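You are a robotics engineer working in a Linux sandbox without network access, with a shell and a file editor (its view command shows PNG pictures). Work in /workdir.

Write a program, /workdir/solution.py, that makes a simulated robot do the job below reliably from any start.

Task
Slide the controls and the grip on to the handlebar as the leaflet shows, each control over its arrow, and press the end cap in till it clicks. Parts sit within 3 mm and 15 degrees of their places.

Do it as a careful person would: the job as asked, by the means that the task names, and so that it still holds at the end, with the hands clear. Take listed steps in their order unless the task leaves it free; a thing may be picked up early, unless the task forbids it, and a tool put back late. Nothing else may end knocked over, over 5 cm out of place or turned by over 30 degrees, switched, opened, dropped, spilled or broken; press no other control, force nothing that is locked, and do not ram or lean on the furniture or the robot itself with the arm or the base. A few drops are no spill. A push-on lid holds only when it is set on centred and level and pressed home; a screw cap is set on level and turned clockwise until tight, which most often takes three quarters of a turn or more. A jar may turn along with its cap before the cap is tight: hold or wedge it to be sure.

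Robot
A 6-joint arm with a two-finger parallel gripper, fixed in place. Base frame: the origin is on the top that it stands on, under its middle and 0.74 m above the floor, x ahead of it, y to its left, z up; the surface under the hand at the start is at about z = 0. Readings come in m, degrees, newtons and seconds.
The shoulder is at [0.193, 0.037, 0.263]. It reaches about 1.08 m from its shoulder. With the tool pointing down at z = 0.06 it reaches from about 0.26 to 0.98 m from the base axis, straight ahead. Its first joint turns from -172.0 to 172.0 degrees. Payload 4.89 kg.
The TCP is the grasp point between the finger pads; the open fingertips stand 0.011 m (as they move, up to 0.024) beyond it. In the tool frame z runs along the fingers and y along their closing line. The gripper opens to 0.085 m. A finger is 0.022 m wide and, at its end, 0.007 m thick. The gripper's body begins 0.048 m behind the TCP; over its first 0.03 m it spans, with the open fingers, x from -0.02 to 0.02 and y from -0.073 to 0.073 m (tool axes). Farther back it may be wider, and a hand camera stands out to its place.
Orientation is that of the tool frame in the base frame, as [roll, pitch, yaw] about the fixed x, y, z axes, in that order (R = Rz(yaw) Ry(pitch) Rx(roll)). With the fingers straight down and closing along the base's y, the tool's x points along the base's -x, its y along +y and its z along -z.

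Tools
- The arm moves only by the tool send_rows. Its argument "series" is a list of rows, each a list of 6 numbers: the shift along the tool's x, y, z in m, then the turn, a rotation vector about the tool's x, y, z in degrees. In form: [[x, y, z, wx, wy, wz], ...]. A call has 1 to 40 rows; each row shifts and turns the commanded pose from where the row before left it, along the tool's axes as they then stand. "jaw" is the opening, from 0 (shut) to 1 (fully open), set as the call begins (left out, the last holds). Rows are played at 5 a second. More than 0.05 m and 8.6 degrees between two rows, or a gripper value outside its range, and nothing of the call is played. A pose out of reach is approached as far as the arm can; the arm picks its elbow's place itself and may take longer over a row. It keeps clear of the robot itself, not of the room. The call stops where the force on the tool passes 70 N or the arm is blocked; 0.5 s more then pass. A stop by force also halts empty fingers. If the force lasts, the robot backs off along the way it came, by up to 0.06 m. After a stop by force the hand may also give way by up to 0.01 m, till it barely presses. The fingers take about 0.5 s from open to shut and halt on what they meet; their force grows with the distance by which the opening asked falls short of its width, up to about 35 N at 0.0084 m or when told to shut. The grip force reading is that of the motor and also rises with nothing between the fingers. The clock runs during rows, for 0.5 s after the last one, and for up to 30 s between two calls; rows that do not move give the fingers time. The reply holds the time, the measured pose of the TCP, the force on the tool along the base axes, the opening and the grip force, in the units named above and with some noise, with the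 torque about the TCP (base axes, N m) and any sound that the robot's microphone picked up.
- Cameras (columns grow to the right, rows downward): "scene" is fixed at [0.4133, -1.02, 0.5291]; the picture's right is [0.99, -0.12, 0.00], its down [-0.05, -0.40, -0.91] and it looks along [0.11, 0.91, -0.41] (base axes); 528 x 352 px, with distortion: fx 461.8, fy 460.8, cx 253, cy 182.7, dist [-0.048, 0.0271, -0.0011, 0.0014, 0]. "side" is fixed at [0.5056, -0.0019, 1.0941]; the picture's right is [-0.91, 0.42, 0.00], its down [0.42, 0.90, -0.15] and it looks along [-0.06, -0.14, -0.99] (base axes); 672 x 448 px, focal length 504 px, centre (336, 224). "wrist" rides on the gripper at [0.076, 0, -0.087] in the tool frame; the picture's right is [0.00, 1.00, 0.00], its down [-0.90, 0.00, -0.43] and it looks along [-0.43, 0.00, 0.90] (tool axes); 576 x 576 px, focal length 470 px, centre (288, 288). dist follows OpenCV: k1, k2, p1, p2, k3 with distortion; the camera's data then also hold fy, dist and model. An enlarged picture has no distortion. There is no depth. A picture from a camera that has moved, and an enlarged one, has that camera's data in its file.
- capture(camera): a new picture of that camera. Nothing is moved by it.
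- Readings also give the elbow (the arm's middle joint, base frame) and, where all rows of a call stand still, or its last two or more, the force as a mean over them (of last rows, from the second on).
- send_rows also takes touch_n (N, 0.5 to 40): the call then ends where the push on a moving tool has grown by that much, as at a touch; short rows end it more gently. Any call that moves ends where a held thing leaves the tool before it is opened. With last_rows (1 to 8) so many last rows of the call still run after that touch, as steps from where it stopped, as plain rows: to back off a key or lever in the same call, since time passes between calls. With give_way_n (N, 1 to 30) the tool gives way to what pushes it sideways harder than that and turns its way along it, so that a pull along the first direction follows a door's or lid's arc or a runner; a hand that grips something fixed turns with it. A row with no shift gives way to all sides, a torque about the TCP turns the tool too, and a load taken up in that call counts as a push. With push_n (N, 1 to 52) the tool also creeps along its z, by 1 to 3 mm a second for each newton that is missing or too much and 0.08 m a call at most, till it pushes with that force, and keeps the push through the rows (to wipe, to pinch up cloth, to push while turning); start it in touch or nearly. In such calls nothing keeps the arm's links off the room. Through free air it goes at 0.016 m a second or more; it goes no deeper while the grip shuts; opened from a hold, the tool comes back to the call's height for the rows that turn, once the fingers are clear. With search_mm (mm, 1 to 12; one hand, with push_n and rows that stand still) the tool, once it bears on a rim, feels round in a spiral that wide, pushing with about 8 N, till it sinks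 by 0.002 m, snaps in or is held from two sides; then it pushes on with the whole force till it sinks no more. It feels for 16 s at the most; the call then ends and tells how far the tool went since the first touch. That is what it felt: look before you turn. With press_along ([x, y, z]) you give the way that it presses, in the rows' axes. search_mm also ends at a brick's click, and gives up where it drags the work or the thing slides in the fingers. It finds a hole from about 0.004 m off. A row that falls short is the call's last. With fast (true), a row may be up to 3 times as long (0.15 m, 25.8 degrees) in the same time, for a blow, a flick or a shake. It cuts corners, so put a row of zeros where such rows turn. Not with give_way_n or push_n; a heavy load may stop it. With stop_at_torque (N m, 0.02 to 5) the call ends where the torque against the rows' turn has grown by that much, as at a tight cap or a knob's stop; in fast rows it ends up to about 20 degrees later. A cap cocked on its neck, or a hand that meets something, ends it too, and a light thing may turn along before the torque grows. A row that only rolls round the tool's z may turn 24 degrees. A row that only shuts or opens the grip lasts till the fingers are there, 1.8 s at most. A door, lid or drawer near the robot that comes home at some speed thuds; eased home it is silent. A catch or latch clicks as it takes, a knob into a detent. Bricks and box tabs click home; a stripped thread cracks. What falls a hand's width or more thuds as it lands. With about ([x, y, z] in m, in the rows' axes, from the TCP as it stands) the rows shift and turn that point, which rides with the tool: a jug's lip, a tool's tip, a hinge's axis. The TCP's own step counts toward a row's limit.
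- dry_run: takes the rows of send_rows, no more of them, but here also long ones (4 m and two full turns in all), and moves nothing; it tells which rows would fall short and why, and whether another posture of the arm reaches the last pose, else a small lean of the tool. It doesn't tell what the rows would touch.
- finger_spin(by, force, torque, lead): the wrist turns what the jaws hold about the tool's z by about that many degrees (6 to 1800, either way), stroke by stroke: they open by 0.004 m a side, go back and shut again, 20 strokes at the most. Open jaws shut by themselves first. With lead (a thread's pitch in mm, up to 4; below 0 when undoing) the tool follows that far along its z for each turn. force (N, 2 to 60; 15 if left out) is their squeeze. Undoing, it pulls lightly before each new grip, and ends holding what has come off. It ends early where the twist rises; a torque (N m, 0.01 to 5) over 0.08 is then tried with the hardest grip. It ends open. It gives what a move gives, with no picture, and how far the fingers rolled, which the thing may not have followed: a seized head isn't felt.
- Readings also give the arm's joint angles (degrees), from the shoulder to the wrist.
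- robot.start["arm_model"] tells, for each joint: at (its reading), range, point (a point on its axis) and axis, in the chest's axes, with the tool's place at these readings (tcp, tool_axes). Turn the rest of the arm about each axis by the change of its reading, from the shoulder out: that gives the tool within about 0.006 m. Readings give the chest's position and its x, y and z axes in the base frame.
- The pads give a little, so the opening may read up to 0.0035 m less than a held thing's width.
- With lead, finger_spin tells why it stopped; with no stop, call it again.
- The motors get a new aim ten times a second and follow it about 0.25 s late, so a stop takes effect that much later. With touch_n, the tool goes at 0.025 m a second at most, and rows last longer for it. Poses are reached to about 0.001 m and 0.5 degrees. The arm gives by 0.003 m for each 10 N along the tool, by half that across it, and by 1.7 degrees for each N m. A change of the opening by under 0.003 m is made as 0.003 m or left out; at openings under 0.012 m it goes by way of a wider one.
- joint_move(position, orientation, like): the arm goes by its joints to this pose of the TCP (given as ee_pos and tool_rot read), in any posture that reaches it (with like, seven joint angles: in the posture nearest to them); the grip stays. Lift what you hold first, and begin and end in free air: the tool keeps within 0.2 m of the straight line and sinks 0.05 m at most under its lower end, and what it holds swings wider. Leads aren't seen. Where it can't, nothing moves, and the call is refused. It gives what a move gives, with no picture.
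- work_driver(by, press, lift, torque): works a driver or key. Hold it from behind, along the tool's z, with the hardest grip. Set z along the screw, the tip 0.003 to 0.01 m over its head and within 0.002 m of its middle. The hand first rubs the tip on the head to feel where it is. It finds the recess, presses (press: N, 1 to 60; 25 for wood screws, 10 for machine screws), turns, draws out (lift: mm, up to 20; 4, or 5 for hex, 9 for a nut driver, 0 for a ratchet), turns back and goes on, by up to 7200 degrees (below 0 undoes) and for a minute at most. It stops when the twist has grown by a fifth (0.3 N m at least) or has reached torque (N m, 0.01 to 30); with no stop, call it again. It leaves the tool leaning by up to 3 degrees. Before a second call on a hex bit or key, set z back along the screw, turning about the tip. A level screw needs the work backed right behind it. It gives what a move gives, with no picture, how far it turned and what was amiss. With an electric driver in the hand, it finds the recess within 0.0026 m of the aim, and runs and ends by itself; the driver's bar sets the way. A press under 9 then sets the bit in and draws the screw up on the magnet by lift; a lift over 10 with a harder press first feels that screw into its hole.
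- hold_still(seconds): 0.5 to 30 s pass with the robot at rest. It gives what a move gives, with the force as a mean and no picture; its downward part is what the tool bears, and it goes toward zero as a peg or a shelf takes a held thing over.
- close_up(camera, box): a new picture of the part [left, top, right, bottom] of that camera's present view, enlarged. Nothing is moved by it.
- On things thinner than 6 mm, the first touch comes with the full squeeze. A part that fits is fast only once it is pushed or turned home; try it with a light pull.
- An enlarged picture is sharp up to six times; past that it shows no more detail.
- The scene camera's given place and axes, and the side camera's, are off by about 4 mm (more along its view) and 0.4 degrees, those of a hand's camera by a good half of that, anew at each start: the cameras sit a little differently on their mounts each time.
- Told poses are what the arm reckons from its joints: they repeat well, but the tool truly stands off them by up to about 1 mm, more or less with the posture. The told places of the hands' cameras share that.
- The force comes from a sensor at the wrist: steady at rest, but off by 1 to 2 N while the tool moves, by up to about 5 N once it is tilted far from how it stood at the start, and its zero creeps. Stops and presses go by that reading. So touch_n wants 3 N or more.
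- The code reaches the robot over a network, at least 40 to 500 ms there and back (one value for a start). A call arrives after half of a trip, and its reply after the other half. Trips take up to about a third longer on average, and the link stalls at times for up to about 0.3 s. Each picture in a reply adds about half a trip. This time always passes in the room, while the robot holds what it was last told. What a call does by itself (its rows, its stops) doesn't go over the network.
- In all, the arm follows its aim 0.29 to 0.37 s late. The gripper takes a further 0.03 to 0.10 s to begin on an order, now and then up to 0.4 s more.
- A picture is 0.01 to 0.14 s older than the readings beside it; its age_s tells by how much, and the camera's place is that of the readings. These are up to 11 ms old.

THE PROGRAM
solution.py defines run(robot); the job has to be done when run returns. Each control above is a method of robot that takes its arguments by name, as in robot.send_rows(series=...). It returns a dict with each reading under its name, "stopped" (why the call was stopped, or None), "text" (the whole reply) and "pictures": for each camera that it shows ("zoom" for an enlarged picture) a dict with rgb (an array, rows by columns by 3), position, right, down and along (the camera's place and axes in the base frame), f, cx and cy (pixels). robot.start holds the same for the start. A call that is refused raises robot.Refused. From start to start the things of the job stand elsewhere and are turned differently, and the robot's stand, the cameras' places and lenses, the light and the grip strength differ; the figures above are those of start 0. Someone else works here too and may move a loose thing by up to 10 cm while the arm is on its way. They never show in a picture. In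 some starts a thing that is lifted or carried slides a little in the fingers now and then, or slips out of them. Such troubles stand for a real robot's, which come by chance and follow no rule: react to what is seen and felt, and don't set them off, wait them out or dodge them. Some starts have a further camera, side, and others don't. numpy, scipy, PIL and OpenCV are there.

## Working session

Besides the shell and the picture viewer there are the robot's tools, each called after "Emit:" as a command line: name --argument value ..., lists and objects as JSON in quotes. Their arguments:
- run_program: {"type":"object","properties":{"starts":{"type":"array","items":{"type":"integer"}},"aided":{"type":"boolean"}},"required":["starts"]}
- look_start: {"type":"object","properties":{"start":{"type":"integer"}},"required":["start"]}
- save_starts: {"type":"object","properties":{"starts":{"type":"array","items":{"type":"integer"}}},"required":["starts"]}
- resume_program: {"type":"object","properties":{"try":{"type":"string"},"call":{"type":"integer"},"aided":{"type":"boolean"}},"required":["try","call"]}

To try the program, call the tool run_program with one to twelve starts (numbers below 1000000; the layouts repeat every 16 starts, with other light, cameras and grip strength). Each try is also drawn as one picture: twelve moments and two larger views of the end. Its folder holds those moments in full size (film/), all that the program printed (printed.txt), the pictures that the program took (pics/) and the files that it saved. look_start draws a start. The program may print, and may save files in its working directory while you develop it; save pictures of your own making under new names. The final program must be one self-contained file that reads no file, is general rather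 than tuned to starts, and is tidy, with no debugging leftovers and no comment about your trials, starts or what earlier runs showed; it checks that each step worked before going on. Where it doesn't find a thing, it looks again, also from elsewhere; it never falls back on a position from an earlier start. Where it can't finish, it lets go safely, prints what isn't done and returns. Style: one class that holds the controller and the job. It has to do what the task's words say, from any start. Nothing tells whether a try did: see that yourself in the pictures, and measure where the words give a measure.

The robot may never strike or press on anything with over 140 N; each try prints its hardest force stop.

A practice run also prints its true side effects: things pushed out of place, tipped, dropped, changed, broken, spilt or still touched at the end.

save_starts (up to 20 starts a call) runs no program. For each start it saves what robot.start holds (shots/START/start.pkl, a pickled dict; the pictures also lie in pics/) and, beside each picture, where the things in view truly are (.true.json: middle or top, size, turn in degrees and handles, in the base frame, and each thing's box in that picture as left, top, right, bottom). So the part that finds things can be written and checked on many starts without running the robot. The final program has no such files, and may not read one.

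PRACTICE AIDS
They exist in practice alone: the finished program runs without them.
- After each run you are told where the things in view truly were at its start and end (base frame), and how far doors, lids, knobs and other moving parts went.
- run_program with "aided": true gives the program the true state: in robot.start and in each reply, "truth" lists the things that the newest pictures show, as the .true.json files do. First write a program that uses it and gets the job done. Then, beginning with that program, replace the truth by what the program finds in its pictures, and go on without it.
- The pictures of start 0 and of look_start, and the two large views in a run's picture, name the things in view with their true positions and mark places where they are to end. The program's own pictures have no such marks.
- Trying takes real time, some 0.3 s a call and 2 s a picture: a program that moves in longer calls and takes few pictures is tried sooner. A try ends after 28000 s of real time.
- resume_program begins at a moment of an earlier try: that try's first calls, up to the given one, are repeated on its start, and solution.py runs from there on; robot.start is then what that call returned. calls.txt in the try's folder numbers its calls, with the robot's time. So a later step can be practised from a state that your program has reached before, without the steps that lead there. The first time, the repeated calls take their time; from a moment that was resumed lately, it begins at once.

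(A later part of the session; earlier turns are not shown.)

```bash
cd /workdir; cat src/e_job.py; cat dev/debug.py; cat dev/build.sh; cat dev/ed.py
```

```text
    # ---- finding the parts

    def spot_parts(self, view):
        """Note the parts that show in an overview and weren't known."""
        for name in ("grip", "throttle", "bell", "collar", "cap", "lever", "display"):
            if name in self.loose or name in self.fitted:
                continue
            places = [place for place in blobs(self.mask(view, name), MARK[name])
                      if self.room_gaps(place[None] * (1, 1, 0) + 0.04 * UP)[0] > 0.005]
            for rests, enough in ((RESTS[name][:1], 0.6), (RESTS[name], 0.45)):
                matches = [find_part(name, view, place, self.floor(place), rests)[0] for place in places]
                merit, _, pose = max(matches, key=lambda match: match[0], default=(0, None, None))
                covered = merit > 0 and np.mean(view.hidden[draw(SHAPES[name], pose, view)[0] > 0]) > 0.4
                if merit > enough and not covered:
                    self.loose[name] = pose
                    break

    def survey(self):
        """Look over the bench, from one place after another, until all the loose parts are known."""
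        places = [(-0.17, 0, 0), (0.2, -0.03, 0), (0, -0.2, 10), (0.05, 0.1, 20), (-0.3, -0.1, 15), (0.35, 0.05, 20),
                  (0.3, -0.25, 10)]
        self.survey_count += 1
        for x, y, slant in places:
            if len(self.loose) + len(self.fitted) == len(ORDER):
                return
            try:
                self.look_from(apply(self.kit, (x, y, 0.02)), 0.48, slant + 8 * (self.survey_count % 3 - 1))
            except RuntimeError:
                continue
            self.spot_parts(self.picture())

    def locate(self, name):
        """Measure where and how a loose part lies, from above and from two sides."""
        if name not in self.loose:
            self.survey()
        if name not in self.loose:
            raise RuntimeError("it isn't to be seen")
        shape = SHAPES[name]
        point, size = apply(self.loose[name], shape.middle), 2 * shape.radius + 0.045
        self.look_from(point, 0.27, 10, without=name)
        views = [self.mask(self.picture(point, size + 0.02), name)]
        matches = find_part(name, views[0], point, self.floor(point), RESTS[name])
        if matches[0][0] < 0.4:
            del self.loose[name]
            raise RuntimeError("it isn't where it was")
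        self.loose[name] = matches[0][2]
        point, used = apply(matches[0][2], shape.middle), []
        for _ in range(2):
            used.append(self.look_from(point, 0.25, 44, used, without=name))
            views.append(self.mask(self.picture(point, size), name))
        pose, share = self.best_fit(name, views, matches)
        if share < 0.45:
            del self.loose[name]
            raise RuntimeError("its outline doesn't fit")
        self.loose[name] = pose

    def best_fit(self, name, views, matches):
        """Refine the likeliest ways of lying, level and askew, and keep the one that fits best."""
        shape, starts, fits = SHAPES[name], {}, []
        for merit, up, pose in matches:
            if merit > matches[0][0] - 0.15:
                starts.setdefault(up, pose)
        for tip in [(0, 0)] + [20 * turn(z=a)[:2, 0] for a in range(0, 360, 90)]:
            for up, pose in starts.items():
                pivot = frame(apply(pose, shape.middle), self.kit[:3, :3])
                pose, share, _ = refine(shape, pivot @ turn(*tip) @ inv(pivot) @ pose, views,
                                        (15, 15, 12, 20, 20, 20), (9, 6, 4, 2.5, 1.5, 1, 0.7))
                skin = apply(pose, shape.skin)
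                afloat = abs(np.min(skin[:, 2] - self.floor(skin, -2 * MM)))
                fits.append((pose, share - 25 * max(0, afloat - 2 * MM) - 0.03 * (up != (0, 0, 1))))
            if max(share for _, share in fits) > 0.85:
                break
        return max(fits, key=lambda fit: fit[1])

    def check_hold(self):
        """Make sure that the part is still in the fingers and measure how it sits there."""
        held = self.held
        shape = SHAPES[held.name]
        if abs(self.reply["opening"] - held.width) > 0.004:
            raise RuntimeError("it isn't in the fingers as it should be")
        view = self.picture(apply(self.tool @ held.pose, shape.middle), 2 * shape.radius + 0.025)
        z = held.pose[:3, 2] * (1, 0, 1)
        z = z / norm(z) if norm(z) > 0.5 else UP
        axes = (view.tool @ frame(axes=np.c_[np.cross((0, 1, 0), z), (0, 1, 0), z]))[:3, :3]
        fits = []
        for slid, tipped in itertools.product(((0, 0, 0), (0, 0, -0.007), (0, 0, 0.007)), (0, -14, 14)):
            pivot = frame(apply(view.tool, (0, 0, 0.013)), axes)
            start = pivot @ frame(slid) @ turn(y=tipped) @ inv(pivot) @ view.tool @ held.pose
            fits.append(refine(shape, start, [view], (6, 1.5, 6, 0.6, 10, 8), (4, 2.5, 1.5, 1, 0.6, 0.4), axes)[:2])
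            if fits[-1][1] > 0.8:
                break
        pose, share = max(fits, key=lambda fit: fit[1])
        if share < 0.45:
            raise RuntimeError("its outline in the fingers doesn't fit")
        held.pose = inv(view.tool) @ pose

    # ---- planning

    def seat(self, name):
        height, azimuth = SEATS[name]
        return self.stand @ frame(height * MM * UP) @ turn(z=azimuth)

    def way_out(self, tool, opening, things):
        """A pose to which the open hand can draw straight back, or None."""
        back = -tool[:3, 2]
        for way in (back, UP, back * (1, 1, 0.3)):
            clear = frame(0.06 * way / norm(way)) @ tool
            if self.clearance(joints_for(clear), opening, things) > 0.008 and self.free_line(tool, clear, opening, things):
                return clear
        return None

    def plan_mount(self, name, hold, width, yaws=None):
        """How to take a part, held thus, down the bar, and how far above its seat to let it go."""
        things, opening, best = self.things(name), width + 0.008, None
        for yaw in yaws or range(0, 360, 30 if name in ROUND else 360):
            seat = self.seat(name) @ turn(z=yaw)
            tool = seat @ inv(hold)
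            over = raised(tool, BAR_TOP + 0.02 - seat[2, 3])
            joints = joints_for(over)
            if tool[2, 0] < -0.2 or tool[2, 2] > -0.25 or joints is None or joints_for(tool) is None:
                continue
            cost = 0.02 * angle(tool[:3, 2], -UP) + 0.15 * max(0, abs(joints[4] - 90) - 45) \
                + 0.1 * max(0, abs(joints[5]) - 130) + 0.1 * max(0, 45 - joints[2]) + 0.002 * abs(joints[5])
            if best and cost > best.cost:
                continue
            drop = next((drop for drop in np.arange(0, 0.0241, 0.002)
                         if self.clearance(joints_for(raised(tool, drop)), opening, things) > 2.2 * MM), None)
            if drop is None or not self.free_line(raised(tool, drop), over, opening, things, 2 * MM):
                continue
            gap = self.clearance(joints_for(raised(tool, drop + 0.008)), opening, things)
            cost += 0.35 * drop / MM + 0.8 * max(0, 7 - gap / MM)
            if best is None or cost < best.cost:
                away = self.way_out(raised(tool, drop), opening, self.things(name, (name, raised(seat, drop))))
                if away is not None:
                    best = SimpleNamespace(cost=cost, yaw=yaw, seat=seat, tool=tool, over=over, drop=drop,
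                                           opening=opening, away=away)
        return best

    def picks(self, name, pose, costs):
        """The free ways to pick up a part that lies at this pose, best first.

        costs maps the numbers of the grasps that will do to what they cost later on.
        """
        options = []
        for twin, (number, cost) in itertools.product(twins(name, pose), costs.items()):
            where, grasp = grasps(name)[number]
            tool = twin @ grasp
            if tool[2, 2] > -0.4:
                continue
            tips = apply(tool, np.r_[hand_at(round(where.width, 3)).tips, hand_at(round(where.width + 0.016, 3)).tips])
            tool = raised(tool, max(0, np.max(self.floor(tips, 0.004) + 0.002 - tips[:, 2])))
            length = bearing(where, inv(twin) @ tool)
            if length > min(5.5, 0.6 * bearing(where, grasp)):
                options.append(SimpleNamespace(cost=cost - min(length, 20) + 0.01 * angle(tool[:3, 2], -UP), part=twin,
                                               tool=tool, width=where.width, hold=inv(tool) @ twin))
        others, things = self.things(name), self.things(name, (name, pose))
        for option in sorted(options, key=lambda option: option.cost):
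            joints = joints_for(option.tool)
            if self.clearance(joints, option.width, others) < 1.4 * MM:
                continue
            for option.opening in (option.width + 0.016, option.width + 0.009):
                if self.clearance(joints, option.opening, things) > 1.4 * MM:
                    option.near = self.way_out(option.tool, option.opening, things)
                    if option.near is not None and self.free_line(option.tool, raised(option.tool, 0.05),
                                                                  option.width, others):
                        yield option
                        break

    def free_places(self, name, near):
        """Level places with room round them, within easy reach, the nearest first."""
        things = self.things(name)
        grid = apply(self.kit, [(x, y, 0) for x in np.arange(-0.33, 0.42, 0.03) for y in np.arange(-0.31, 0.1, 0.03)])
        span = SHAPES[name].radius + 0.012
        grid[:, 2] = self.floor(grid)
        room = cKDTree(things.points[:, :2]).query(grid[:, :2])[0] - span
        good = (self.floor(grid, span) == self.floor(grid, -span)) & (grid[:, 2] < 0.015) & (room > 0.03) \
            & (self.room_gaps(grid + 0.15 * UP) > 0.12)
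        cost = norm(grid - near, axis=1) + 4 * np.maximum(0, 0.1 - room) \
            + 3 * np.maximum(0, np.abs(norm(grid - SHOULDER * (1, 1, 0), axis=1) - 0.56) - 0.08)
        places = []
        for place in grid[good][np.argsort(cost[good])]:
            if all(norm(place - other) > 0.1 for other in places):
                places.append(place)
        return places[:4]

    def plan_put(self, name, hold, width, targets):
        """How to set a part, held thus, down at the first of these poses that the hand can manage."""
        things = self.things(name)
        for target, drop in itertools.product(targets, (0, 0.003)):
            tool = raised(target, drop) @ inv(hold)
            if tool[2, 2] < -0.35 and self.clearance(joints_for(tool), width + 0.01, things) > 1.2 * MM \
                    and self.free_line(tool, raised(tool, 0.05), width, things, MM):
                away = self.way_out(raised(tool, MM), width + 0.01, self.things(name, (name, target)))
                if away is not None:
                    return SimpleNamespace(target=target, tool=tool, away=away, opening=width + 0.01)
        return None

    def plan(self, name):
        """Choose a pick, and the poses to set the part down at if it can't go to the bar from that pick."""
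        pose, shape = self.loose[name], SHAPES[name]
        mounts = {number: self.plan_mount(name, inv(grasp), where.width)
                  for number, (where, grasp) in enumerate(grasps(name)) if grasp[2, 2] < -0.3 and grasp[2, 0] > -0.01}
        costs = {number: mount.cost for number, mount in mounts.items() if mount}
        if not costs:
            raise RuntimeError("the hand can't take it down the bar")
        ideal = min(cost - min(bearing(*grasps(name)[number]), 20) for number, cost in costs.items())
        direct = next(self.picks(name, pose, costs), None)
        if direct and direct.cost < ideal + 4:
            return direct, None
        places = self.free_places(name, pose[:3, 3])
        targets = []
        for place, yaw in itertools.product(places, range(0, 360, 360 if name in ROUND else 20)):
            target = resting(shape, UP, yaw, place, place[2])
            then = next(self.picks(name, target, costs), None)
            if then and (direct is None or then.cost < direct.cost - 2):
                targets += [(then.cost + 0.01 * len(targets), twin) for twin in twins(name, target) if twin[2, 2] > 0]
        stages = [[target for _, target in sorted(targets, key=lambda pair: pair[0])]]
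        if direct is None:
            stages += [[resting(shape, up, yaw, place, place[2]) for place in places for yaw in range(0, 360, 30)]
                       for up in HALFWAY.get(name, []) if angle(up, UP) < angle(pose[:3, 2], UP) - 30]
        for targets in filter(None, stages):
            upright = {number: 0 for number, (_, grasp) in enumerate(grasps(name)) if (targets[0] @ grasp)[2, 2] < -0.35}
            for pick in self.picks(name, pose, upright):
                if self.plan_put(name, pick.hold, pick.width, targets):
                    return pick, targets
        if direct is None:
            raise RuntimeError("the hand can't get at it")
        return direct, None

    # ---- handling

    def pick_up(self, name, pick):
        """Take the part, after a last look from close by."""
        shape = SHAPES[name]
        self.set_jaw(pick.opening)
        self.travel(pick.near)
        view = self.mask(self.picture(apply(pick.part, shape.middle), 2 * shape.radius + 0.03), name)
        pose, share, _ = refine(shape, pick.part, [view], (3, 3, 0.15, 0.2, 0.2, 0.2 if name in ROUND else 4),
                                (3, 2, 1.2, 0.8))
        if share < 0.4 or norm(pose[:3, 3] - pick.part[:3, 3]) > 0.005:
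            del self.loose[name]
            raise RuntimeError("it isn't where it was")
        tool = pose @ inv(pick.hold)
        change = step_between(tool, pick.near)
        if self.slide(tool @ twist(0.5 * change)) or self.slide(tool, 0.005, touch_n=6):
            self.slide(pick.near)
            raise RuntimeError("the fingers met something")
        self.settle(tool)
        self.set_jaw(0)
        self.held = SimpleNamespace(name=name, pose=inv(self.tool) @ pose, width=pick.width)
        del self.loose[name]
        if abs(self.reply["opening"] - pick.width) > 0.003:
            self.held = None
            self.loose[name] = pose
            self.set_jaw(pick.opening)
            self.slide(pick.near)
            raise RuntimeError("the fingers didn't shut on it")
        self.slide(raised(tool, 0.05), 0.01)
        self.check_hold()

    def put_down(self, targets=None):
        """Set the held part down, at one of these poses or else wherever there is room, and let go."""
        held, shape = self.held, SHAPES[self.held.name]
        now = self.tool @ held.pose
        anywhere = [resting(shape, up, heading(now[:3, 0]) + yaw, place, place[2])
                    for up in (UP, now[2, :3]) for place in self.free_places(held.name, now[:3, 3])
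                    for yaw in sorted(range(-180, 180, 30), key=abs)]
        put = self.plan_put(held.name, held.pose, held.width, (targets or []) + anywhere)
        if put is None:
            raise RuntimeError("there is no room to set it down")
        self.travel(raised(put.tool, 0.05))
        if not self.slide(raised(put.tool, 0.008), 0.012):
            self.slide(raised(put.tool, -0.0007), 0.002, touch_n=3)
        if abs(self.reply["opening"] - held.width) < 0.004:
            self.loose[held.name] = put.target
        self.held = None
        self.set_jaw(put.opening)
        self.slide(put.away, 0.012)

    def beside(self, over):
        """A pose near this one from which the camera sees the bar's end past the fingers and the part."""
        view = SimpleNamespace(pose=self.lens, f=self.focal, centre=self.pixels / 2)
        size = (self.pixels,) * 2
        covered = grown(draw(hand_at(round(self.held.width, 3)).shape, np.eye(4), view, size)[0]
                        | draw(SHAPES[self.held.name], self.held.pose, view, size)[0], 25)
        things = self.things()
        for distance, azimuth in itertools.product((0.04, 0.05, 0.06, 0.07, 0.085), range(0, 360, 20)):
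            tool = frame(distance * turn(z=azimuth)[:3, 0]) @ over
            rim = project(view, apply(inv(tool) @ self.stand, BORE.corners))[0]
            if not sample(covered, rim, 1).any() and self.clearance(joints_for(tool), self.held.width, things) > 0.012:
                return tool
        raise RuntimeError("the bar's end can't be seen past it")

    def sight_bar(self):
        """Measure the bar's end and shift the stand, with what is on it, to suit."""
        view = self.picture(apply(self.stand, BAR_TOP * UP), 0.055)
        fits = [refine(BORE, self.stand @ frame((x, y, 0)), [view], (5, 5, 0.01, 0.01, 0.01, 0.01), (3, 2, 1, 0.5))[:2]
                for x, y in itertools.product((0, -0.006, 0.006), repeat=2)]
        stand, share = max(fits, key=lambda fit: fit[1])
        if share < 0.6:
            raise RuntimeError("the bar's end isn't where it was")
        moved = frame((stand - self.stand)[:3, 3] * (1, 1, 0))
        self.stand = moved @ self.stand
        self.fitted = {name: moved @ pose for name, pose in self.fitted.items()}

    def thread(self, mount):
        """Start the part on the bar's end; gives whether it went on."""
        level = mount.seat[2, 3]
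        self.slide(mount.over)
        self.settle(raised(mount.tool, BAR_TOP + 0.003 - level))
        depth = min(0.024, BAR_TOP - level - mount.drop)
        self.slide(raised(mount.tool, BAR_TOP - depth - level), 0.002, touch_n=4)
        return BAR_TOP - (self.tool @ self.held.pose)[2, 3] > 0.004

    def mount(self):
        """Take the held part to the bar, thread it on, guide it down and let go."""
        name = self.held.name
        mount = self.plan_mount(name, self.held.pose, self.held.width)
        for _ in range(3):
            if mount is None:
                raise RuntimeError("it sits too awkwardly in the fingers")
            self.travel(self.beside(mount.over))
            self.check_hold()
            self.sight_bar()
            mount = self.plan_mount(name, self.held.pose, self.held.width, [mount.yaw])
            if mount and self.thread(mount):
                break
            if mount:
                self.slide(mount.over)
        else:
            raise RuntimeError("it won't go on to the bar")
        end = raised(mount.tool, mount.drop)
        while self.tool[2, 3] - end[2, 3] > 0.001:
            if self.slide(raised(end, max(0, self.tool[2, 3] - end[2, 3] - 0.04)), 0.005, touch_n=10):
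                break
        self.set_jaw(mount.opening)
        self.held = None
        self.fitted[name] = mount.seat
        self.slide(frame(mount.away[:3, 3] - end[:3, 3]) @ self.tool, 0.012)

    def check_seat(self, name):
        """Measure a fitted part; gives how far it is above its seat and turned from its arrow."""
        seat, shape = self.seat(name), SHAPES[name]
        point = apply(seat, shape.middle)
        self.look_from(point, 0.27, 55, prefer=None if name in ROUND else heading(seat[:3, 0]), without=name)
        view = self.mask(self.picture(point, 2 * shape.radius + 0.05), name)
        fits = [refine(shape, raised(seat, high), [view], (0.7, 0.7, 8, 1, 1, 12), (5, 3, 2, 1.2, 0.8))[:2]
                for high in (0, 0.008, 0.016, 0.026)]
        pose, share = max(fits, key=lambda fit: fit[1])
        return pose, share

    def press_cap(self):
        """Push the end cap home with the shut fingers."""
        self.set_jaw(0)
        top = apply(self.seat("cap"), (0, 0, 0.024))
        things = self.things()
        options = [frame(top + (fingertip(0) + 0.02) * UP) @ hand_axes(azimuth, 0) for azimuth in range(0, 360, 30)]
        options = [tool for tool in options if self.clearance(joints_for(tool), 0, things) > 0.012]
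        tool = min(options, key=lambda tool: np.abs(joints_for(tool) - self.joints).max())
        self.travel(tool)
        self.slide(raised(tool, -0.024), 0.003, touch_n=4)
        for _ in range(3):
            self.send([STILL] * 12, push_n=12 + 12 * _)
        self.slide(raised(tool, 0.04))

    def fit(self, name):
        """Get one part on to its seat."""
        reason = None
        for _ in range(8):
            try:
                if self.held:
                    self.recover()
                self.locate(name)
                pick, targets = self.plan(name)
                self.pick_up(name, pick)
                if targets:
                    self.put_down(targets)
                    continue
                self.mount()
                if name == "cap":
                    self.press_cap()
                self.check_seat(name)
                return
            except RuntimeError as error:
                reason = error
                print(f"{name}: {error}")
        raise RuntimeError(f"the {name} isn't fitted: {reason}")

    def recover(self):
        """After a setback, set down what the hand still holds."""
        if self.reply["opening"] < 0.004:
            self.held = None
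        else:
            self.put_down()

    def run(self):
        try:
            self.find_stand()
            self.survey()
            for name in ORDER:
                self.fit(name)
        except RuntimeError as error:
            print(f"Not done: {error}")


def run(robot):
    HandlebarFitter(robot).run()


# ============================ development only ============================
import pickle, time, traceback
_N={'display':'clip-on display','bell':'bike bell','lever':'cut-out brake lever','throttle':'blue paddle throttle','collar':'grip collar','grip':'rubber grip','cap':'bar end cap'}
def _show(T): return f"{np.round(T[:3,3]*1000,1).tolist()} yaw {heading(T[:3,0]):.1f} up {np.round(np.degrees(np.arcsin(np.clip(T[2,:2],-1,1))),1).tolist()} tilt {angle(T[:3,2],UP):.1f}"
def _r(x,n=1): return np.round(np.asarray(x,float),n).tolist()
class _Spy:
    def __init__(s,r): s.r=r; s.start=r.start; s.n=0; s.truth={}; s.Refused=r.Refused; s.see(r.start); s.last=None; s.t0=time.time()
    def see(s,o):
        for t in o.get('truth') or []: s.truth[t['name']]=t
    def __getattr__(s,k):
        f=getattr(s.r,k)
        def g(**kw):
            o=f(**kw); s.n+=1; s.see(o)
            if k=='send_rows':
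                ex={a:(_r(b,2) if not isinstance(b,bool) else b) for a,b in kw.items() if a!='series'}
                extra=[l for l in o['text'].split('\n') if l.split(':')[0] not in o and not l.startswith(('chest','joints','hardest','truth','mean')) and l.strip()]
                print(f"    #{s.n} t{o['time']:.0f} n{len(kw['series'])} {ex or ''} p{_r(np.array(o['ee_pos'])*1000)} F{o['contact_force']} M{o['moment']} w{o['opening']*1000:.1f}",('STOP '+str(o['stopped'])[:90]) if o['stopped'] else '',('HEARD '+str(o['heard'])) if o.get('heard') else '',' | '.join(extra)[:200] if o['stopped'] or 'push_n' in kw else '')
            elif o.get('pictures'): s.last=list(o['pictures'].values())[0]
            return o
        return g
_LOG=[]
class Debug(HandlebarFitter):
    def picture(s,*a,**k):
        v=super().picture(*a,**k); v.n=s.robot.n; v.args=dict(n=v.n,white=s.white,fix=s.lens_fix,lens=s.lens,tool=v.tool,opening=s.reply['opening'],dist=float(project(v,a[0])[1]) if a else s.tool[2,3]+.1); s.views.append(v); return v
    def note(s,kind,name,pose,since,**k):
        _LOG.append(dict(kind=kind,name=name,pose=pose,views=[dict(v.args,hidden=np.packbits(v.hidden>0)) for v in s.views[since:]],kit=s.kit,stand=s.stand,loose=dict(s.loose),fitted=dict(s.fitted),**k))
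    def true(s,name):
        t=s.robot.truth.get(_N[name])
        if not t: return ''
        a=np.radians(t['yaw']); c=np.array(t['centre'][:2])+{'display':7.5,'bell':18,'lever':24.5,'throttle':15.7}.get(name,0)*MM*np.array([-np.sin(a),np.cos(a)])
        return f"TRUE {_r(c*1000)} z{_r(np.array(t['foot_top_z'])*1000,0)} yaw {(t['yaw']+90)%360-180} tilt {t['tilt']}"
    def find_stand(s):
        s.views=[]
        try: super().find_stand()
        finally:
            if s.stand is not None: s.note('stand','stand',s.stand,max(0,len(s.views)-4))
        print('STAND',_show(s.stand),'fix',_r(step_between(np.eye(4),s.lens_fix)*[1000,1000,1000,1,1,1],2),'white',s.white,s.robot.truth.get('handlebar stand'))
    def spot_parts(s,v):
        old=set(s.loose); t=time.time(); s.note('survey','',None,len(s.views)-1); super().spot_parts(v)
        for n in s.loose:
            if n not in old: print('  SPOT',n,_show(s.loose[n]),s.true(n))
        print('  spot time',round(time.time()-t,1),'pic',v.n)
    def best_fit(s,name,views,matches):
        t=time.time(); pose,share=super().best_fit(name,views,matches)
        print('LOCATE',name,f'merit {matches[0][0]:.2f} share {share:.2f}',_show(pose),s.true(name),f'({time.time()-t:.1f}s)'); s.note('locate',name,pose,len(s.views)-len(views),share=share); return pose,share
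    def plan(s,name):
        t=time.time(); p,tg=super().plan(name)
        print('PLAN',name,f'cost {p.cost:.1f} lean {angle(p.tool[:3,2],-UP)*np.sign(p.tool[2,0]):.0f} az {heading(-(inv(p.hold))[:3,2]):.0f} w {p.width*1000:.1f} open {p.opening*1000:.0f}','q',_r(joints_for(p.tool),0),'RESTAGE' if tg else 'direct',f'({time.time()-t:.1f}s)'); return p,tg
    def pick_up(s,name,pick):
        k=len(s.views)
        try: super().pick_up(name,pick)
        finally:
            if len(s.views)>k: _LOG.append(dict(kind='near',name=name,pose=pick.part,views=[dict(s.views[k].args,hidden=np.packbits(s.views[k].hidden>0))]))
    def check_hold(s):
        old=s.held.pose; k=len(s.views); _SH.clear()
        try: super().check_hold()
        finally:
            d=step_between(old,s.held.pose)
            print('  HOLD',s.held.name,'change',_r(d*[1000,1000,1000,1,1,1]),'shares',_r(_SH,2),'in tool',_r(s.held.pose[:3,3]*1000),'axis',_r(np.degrees(np.arcsin(s.held.pose[1,2]))),_show(s.tool@s.held.pose),s.true(s.held.name))
            if len(s.views)>k: s.note('hold',s.held.name,s.views[k].tool@s.held.pose,k,before=s.views[k].tool@old)
    def sight_bar(s):
        old=s.stand; k=len(s.views); _SH.clear()
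        try: super().sight_bar()
        finally: print('  BAR moved',_r((s.stand-old)[:2,3]*1000,2),'share',_r(max(_SH or [0]),2)); s.note('bar','bore',s.stand,k)
    def thread(s,m):
        print(f'  MOUNT cost {m.cost:.1f} drop {m.drop*1000:.0f} lean {angle(m.tool[:3,2],-UP):.0f} az {heading(-(inv(s.stand)@m.tool)[:3,2]):.0f} q',_r(joints_for(m.tool),0))
        ok=super().thread(m); print('  THREAD',ok,_show(inv(s.stand)@s.tool@s.held.pose) if s.held else ''); return ok
    def check_seat(s,name):
        k=len(s.views); out=super().check_seat(name); pose,share=out[:2]
        print('SEAT',name,f'share {share:.2f}',_show(inv(s.seat(name))@pose),s.true(name),'stand',{k:v for k,v in s.robot.truth.get('handlebar stand',{}).items() if k in('centre','yaw','tilt')}); s.note('seat',name,pose,k); return out
_SH=[]; _refine=refine
def refine(*a,**k):
    out=_refine(*a,**k); _SH.append(out[1]); return out
def run(robot):
    d=Debug(_Spy(robot)); t=time.time(); c=time.process_time()
    try: d.run()
    except Exception: print(traceback.format_exc())
    finally:
        pickle.dump(_LOG,open('log.pkl','wb')); print('END real',round(time.time()-t),'cpu',round(time.process_time()-c),'calls',d.robot.n,'pictures',len(d.views),'sim',d.reply['time'])
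#!/bin/bash
cd /workdir; cat src/[a-y]_*.py > solution.py; [ "$1" != final ] && cat dev/debug.py $1 >> solution.py; python3 -c "import ast;ast.parse(open('/workdir/solution.py').read())"; wc -l solution.py
import re
def sub(f,a,b):
    p='/workdir/src/'+f; s=open(p).read()
    assert s.count(a)==1,(f,s.count(a),a[:60]); open(p,'w').write(s.replace(a,b))
def between(f,a,b,new):
    p='/workdir/src/'+f; s=open(p).read()
    assert s.count(a)==1,(f,s.count(a),a); i=s.index(a); j=s.index(b,i+1) if b else len(s)
    open(p,'w').write(s[:i]+new+s[j:])
def method(f,name,new):
    """replace a def (function or method) by name"""
    p='/workdir/src/'+f; s=open(p).read()
    m=re.search(r'^( *)def '+name+r'\(',s,re.M); ind=m.group(1)
    e=re.search(r'\n+(?='+(ind+r'(def |# ----|@)|' if ind else '')+r'[^\s])',s[m.end():]); j=m.end()+e.start() if e else len(s.rstrip())
    open(p,'w').write(s[:m.start()]+new.strip('\n')+s[j:])
```

```bash
cd /workdir; cat dev/xbase.py dev/x2.py dev/x.sh dev/t12.py dev/vis.py dev/ov.py dev/c1.py; ls runs; ls runs/013*; cat shots/0/pics/*side*.true.json | head -60
```

```text
def _r(x,n=1): return np.round(np.asarray(x,float),n).tolist()
class X:
    def __init__(s,robot): s.r=robot; s.read(robot.start); s.cmd=s.tool.copy()
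    def read(s,o):
        s.o=o; s.tool=frame(o["ee_pos"], Rotation.from_euler("xyz", o["tool_rot"], degrees=True).as_matrix())
    def rows(s,rows,tag='',full=False,**k):
        o=s.r.send_rows(series=[[float(v) for v in r] for r in rows],**k); s.read(o)
        for r in rows: s.cmd=s.cmd@twist(np.array(r,float))
        e=(s.tool-s.cmd)[:3,3]*1000; a=s.tool[:3,:3]@step_between(s.cmd,s.tool)[3:]
        print(tag,f"t{o['time']:.1f}",{a_:(_r(b,2) if not isinstance(b,bool) else b) for a_,b in k.items()} or '','p',_r(s.tool[:3,3]*1000),'err',_r(e),_r(a),'F',o['contact_force'],'M',o['moment'],f"w{o['opening']*1000:.1f}",(o['stopped'] or '')[:70],o.get('heard') or '')
        if full: print('     ',' | '.join(l for l in o['text'].split('\n') if l.split(':')[0] not in o and not l.startswith(('chest','joints','hardest','truth')))[:600])
        if o['stopped']: s.cmd=s.tool.copy()
        return o
    def by(s,d,n=1,**k):
        v=s.cmd[:3,:3].T@np.array(d)*MM/n
        return s.rows([[*v,0,0,0]]*n,**k)
    def truth(s,*names):
        o=s.r.capture(camera='scene')
        for t in o['truth']:
            if any(n in t['name'] for n in names): print('   T',t['name'],t['centre'],t['foot_top_z'],t['yaw'],t['tilt'])
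def run(robot):
    x=X(robot); home=x.tool.copy()
    def goto(d):
        x.cmd=x.tool.copy(); st=step_between(x.cmd,frame(np.array(d)*MM)@home); n=int(norm(st[:3])/0.005)+1
        P=[x.cmd@twist(st*k/n) for k in range(n+1)]; x.rows([step_between(a,b) for a,b in zip(P,P[1:])],tag='  goto')
    def up():
        x.cmd=x.tool.copy(); h=(home[2,3]-x.tool[2,3])/MM+2; x.by((0,0,h),n=6,tag='  up')
    down=lambda: (x.tool[:3,:3].T@(0,0,-1.)).tolist()
    for off in ((0,0),(2,0),(-1,-2)):
        print('== give way',off); goto((*off,0)); x.by((0,0,-20),n=10,give_way_n=1.5,touch_n=12,full=True); up()
    for off in ((0,0),(2,0),(-1,-2)):
        print('== search',off); goto((*off,0)); x.rows([[0]*6]*5,push_n=6,search_mm=4,press_along=down(),full=True); x.truth('display','stand'); up()
#!/bin/bash
cd /workdir; cat src/a_geom.py src/c_arm.py dev/xbase.py $1 > solution.py
exec(open('/workdir/dev/vis.py').read())
class R: pass
def world(i):
    d={}
    for j in (i,i+16,i+32,1 if i==13 else i):
      if j<36:
        for c in ['scene','side','wrist']:
            for o in json.load(open(f'shots/{j}/pics/000_{c}.true.json'))['things']:
                if j%16==i or o['name']=='handlebar stand': d[o['name']]=o
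    r=R(); r.start=pickle.load(open(f'shots/{i}/start.pkl','rb')); h=HandlebarFitter(r)
    o=d['handlebar stand']; h.kit=h.stand=frame([*o['centre'][:2],0])@turn(z=o['yaw'])
    for n,k in NAMES.items():
        t=d[k]; T=true_pose(n,t)
        if t['tilt']>=80: T=resting(SHAPES[n],(1,0,0) if t['tilt']<100 else (0,0,-1),t['yaw'],t['centre'],t['foot_top_z'][0])
        elif t['tilt']: T[2,3]=0.009
        h.loose[n]=T
    return h
if __name__=='__main__':
  for i in map(int,sys.argv[1:]):
    h=world(i); print('layout',i)
    for n in ORDER:
      for k in range(3):
        t=time.time()
        try: p,tg=h.plan(n)
        except RuntimeError as e: print('  ',n,'FAIL',e,round(time.time()-t,1)); break
        m=None if tg else h.plan_mount(n,p.hold,p.width)
        print('  ',n,f'cost {p.cost:.1f} lean {angle(p.tool[:3,2],-UP)*np.sign(p.tool[2,0]):.0f} az {heading(-(inv(p.hold))[:3,2]):.0f} open {(p.opening-p.width)*1000:.0f}','RESTAGE' if tg else (m and f'mount {m.cost:.1f} drop {m.drop*1000:.0f} lean {angle(m.tool[:3,2],-UP):.0f} q {np.round(joints_for(m.tool))}'),round(time.time()-t,1))
        if not tg: break
        h.loose[n]=h.plan_put(n,p.hold,p.width,tg).target; print('      to',show(inv(h.kit)@h.loose[n]))
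      del h.loose[n]; h.fitted[n]=h.seat(n)
import sys,json,glob,pickle,time; sys.path.insert(0,'/workdir/dev')
from util import load
from PIL import Image
_src=''.join(open(f).read() for f in sorted(glob.glob('/workdir/src/[a-y]_*.py'))); open('/tmp/all.py','w').write(_src); exec(compile(_src,'/tmp/all.py','exec'))
PAL=np.array([[200,200,200],[0,0,0],[255,220,0],[140,80,30],[255,0,0],[0,80,255],[0,200,0],[120,120,120]],np.uint8)
NAMES={'display':'clip-on display','bell':'bike bell','lever':'cut-out brake lever','throttle':'blue paddle throttle','collar':'grip collar','grip':'rubber grip','cap':'bar end cap'}
OFF={'display':7.5,'bell':18,'lever':24.5,'throttle':15.7}
def true_pose(n,t):
    a=np.radians(t['yaw']); c=np.array(t['centre'][:2])+OFF.get(n,0)*MM*np.array([-np.sin(a),np.cos(a)])
    return frame([*c,t['foot_top_z'][0]])@turn(z=t['yaw']-90)
def overlay(shape,pose,v,reach=1.5e-3):
    im=(255*np.clip(v.raw/ max(1,np.percentile(v.raw,97))*0.9,0,1)**0.6).astype(np.uint8).copy()
    im[v.hidden>0]=im[v.hidden>0]//2+np.array([60,0,60],np.uint8)
    m=edge_matches(shape,pose,v,reach)
    if len(m.points):
      at=project(v,apply(pose,m.points))[0]
      for p,q,s in zip(at,m.found,m.strength):
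        if s>0.2: cv2.line(im,tuple(np.round(p*16).astype(int).tolist()),tuple(np.round((p+(q-p)*5)*16).astype(int).tolist()),(255,255,0),1,cv2.LINE_AA,4)
        cv2.circle(im,tuple(np.round(p*16).astype(int).tolist()),20,(0,255,0) if s>0.2 else (255,0,255),-1,cv2.LINE_AA,4)
    return im
def sheet(ims,cols,size,out='/workdir/pics/a.png'):
    ims=[cv2.resize(i,(size,size),interpolation=cv2.INTER_AREA) for i in ims]
    ims+=[np.zeros_like(ims[0])]*(-len(ims)%cols)
    Image.fromarray(np.vstack([np.hstack(ims[k:k+cols]) for k in range(0,len(ims),cols)])).save(out)
def show(T): return f"{np.round(T[:3,3]*1000,1)} yaw {heading(T[:3,0]):.1f} up {np.round(np.degrees(np.arcsin(T[2,:2])),1)} tilt {angle(T[:3,2],UP):.1f}"
def run_dir(k):
    return k if '/' in str(k) else glob.glob(f'/workdir/runs/{int(k):03d}_*')[0]
def log_of(k):
    d=run_dir(k); L=pickle.load(open(d+'/log.pkl','rb'))
    files=sorted(f for f in glob.glob(d+'/pics/*.png') if not f.split('/')[-1].startswith('000_'))
    return d,L,files
def view_of(files,a):
    best=None
    for f in files:
        if f not in _J: _J[f]=json.load(open(f[:-4]+'.json'))
        j=_J[f]; T=frame(j['position'],np.c_[j['right'],j['down'],j['along']])@a['fix']
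        e=np.abs(T-a['tool']@a['lens']).max()+1e-7*abs(int(f.split('/')[-1][:3])-a['n'])
        if best is None or e<best[0]: best=(e,f)
    p=load(best[1]); v=make_view(p,a['white'],a['dist']); v.told=v.pose.copy(); v.pose=v.pose@a['fix']; v.tool=a['tool']; v.file=best[1]
    v.hidden=np.unpackbits(a['hidden'])[:v.labels.size].reshape(v.labels.shape); return v
_J={}
def shape_of(n): return {'stand':LABEL,'bore':BORE}.get(n) or SHAPES[n]
# usage: ov.py run [indices...]   lists or overlays log entries
exec(open('/workdir/dev/vis.py').read())
d,L,files=log_of(sys.argv[1])
if len(sys.argv)==2:
    print(' '.join(f"{i}:{e['kind']}/{e['name']}" for i,e in enumerate(L)))
else:
    ims=[]
    for i in sys.argv[2:]:
        e=L[int(i)]
        for a in e['views']:
            v=view_of(files,a); print(i,e['kind'],e['name'],v.file[-14:],v.raw.shape)
            ims.append(overlay(shape_of(e['name']),e['pose'],v) if e['pose'] is not None else PAL[v.labels])
    c=min(len(ims),3 if len(ims)<10 else 4); sheet(ims,c,min(700,1700//c))
def _collect(s):
    s.find_stand(); k=len(s.views); c=apply(s.stand,(0,0,0.021)); used=[]
    for dist,slant in ((0.6,5),(0.5,25),(0.42,10),(0.27,25),(0.22,45),(0.2,50)):
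        try: used=used[-2:]+[s.look_from(c,dist,slant,used[-2:])]
        except RuntimeError: continue
        s.mask(s.picture(c,0.21))
    s.note('stand','stand',s.stand,k)
    k=len(s.views); c=apply(s.stand,(0,0,BAR_TOP))
    for dist,slant in ((0.17,0),(0.17,25),(0.17,75),(0.3,10)):
        try: s.look_from(c,dist,slant)
        except RuntimeError: continue
        s.picture(c,0.04)
    s.note('bar','bore',s.stand,k)
    for n in ORDER:
        t=s.robot.truth[_N[n]]; a=np.radians(t['yaw']); c=np.array(t['centre'][:2])+{'display':7.5,'bell':18,'lever':24.5,'throttle':15.7}.get(n,0)*MM*np.array([-np.sin(a),np.cos(a)])
        s.loose[n]=frame([*c,t['foot_top_z'][0]])@turn(z=t['yaw']-90)
    for n in ORDER:
        k=len(s.views); sh=SHAPES[n]; c=apply(s.loose[n],sh.middle); yaw=heading(s.loose[n][:3,0])
        for az,slant in ([(0,0),(0,60),(120,72),(240,30)] if n in ROUND else [(90,0),(90,72),(0,72),(270,72),(180,72),(135,35),(315,35)]):
            try: s.look_from(c,0.2 if n not in('lever','grip') else 0.26,slant,prefer=yaw+az,without=n)
            except RuntimeError: continue
            s.mask(s.picture(c,2*sh.radius+0.015),n)
            if n=='lever' and slant>50: s.mask(s.picture(c+0.055*UP,0.18),n)
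        s.note('many',n,s.loose[n],k)
Debug.run=_collect
002_start2
003_start6
004_start0
005_start7
006_start3
007_start2
009_start0
010_start0
011_start0
012_start6
013_start6
calls.txt
film
film.png
log.pkl
pics
printed.txt
solution.py
{"time_s": 0.0, "things": [{"name": "clip-on display", "centre": [0.342, -0.015, 0.026], "size": [0.042, 0.057, 0.034], "yaw": 90.0, "tilt": 0, "foot_top_z": [0.009, 0.043], "box": [387, 252, 417, 275]}, {"name": "bike bell", "centre": [0.594, -0.356, 0.022], "size": [0.034, 0.078, 0.026], "yaw": -163.0, "tilt": 0, "foot_top_z": [0.009, 0.035], "box": [219, 153, 246, 183]}, {"name": "cut-out brake lever", "centre": [0.416, 0.06, 0.073], "size": [0.036, 0.091, 0.129], "yaw": 102.0, "tilt": 0, "foot_top_z": [0.009, 0.138], "box": [372, 292, 405, 325]}, {"name": "blue paddle throttle", "centre": [0.701, -0.386, 0.02], "size": [0.039, 0.07, 0.022], "yaw": -98.0, "tilt": 0, "foot_top_z": [0.009, 0.031], "box": [164, 166, 198, 187]}, {"name": "grip collar", "centre": [0.722, -0.07, 0.005], "size": [0.035, 0.035, 0.01], "yaw": -52.0, "tilt": 0, "foot_top_z": [0.0, 0.01], "box": [222, 304, 239, 321]}, {"name": "rubber grip", "centre": [0.828, -0.302, 0.054], "size": [0.032, 0.032, 0.09], "yaw": -123.0, "tilt": 0, "foot_top_z": [0.009, 0.099], "box": [118, 221, 151, 242]}, {"name": "bar end cap", "centre": [0.648, -0.233, 0.021], "size": [0.032, 0.032, 0.024], "yaw": 125.0, "tilt": 0, "foot_top_z": [0.009, 0.033], "box": [222, 220, 238, 235]}]}
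```

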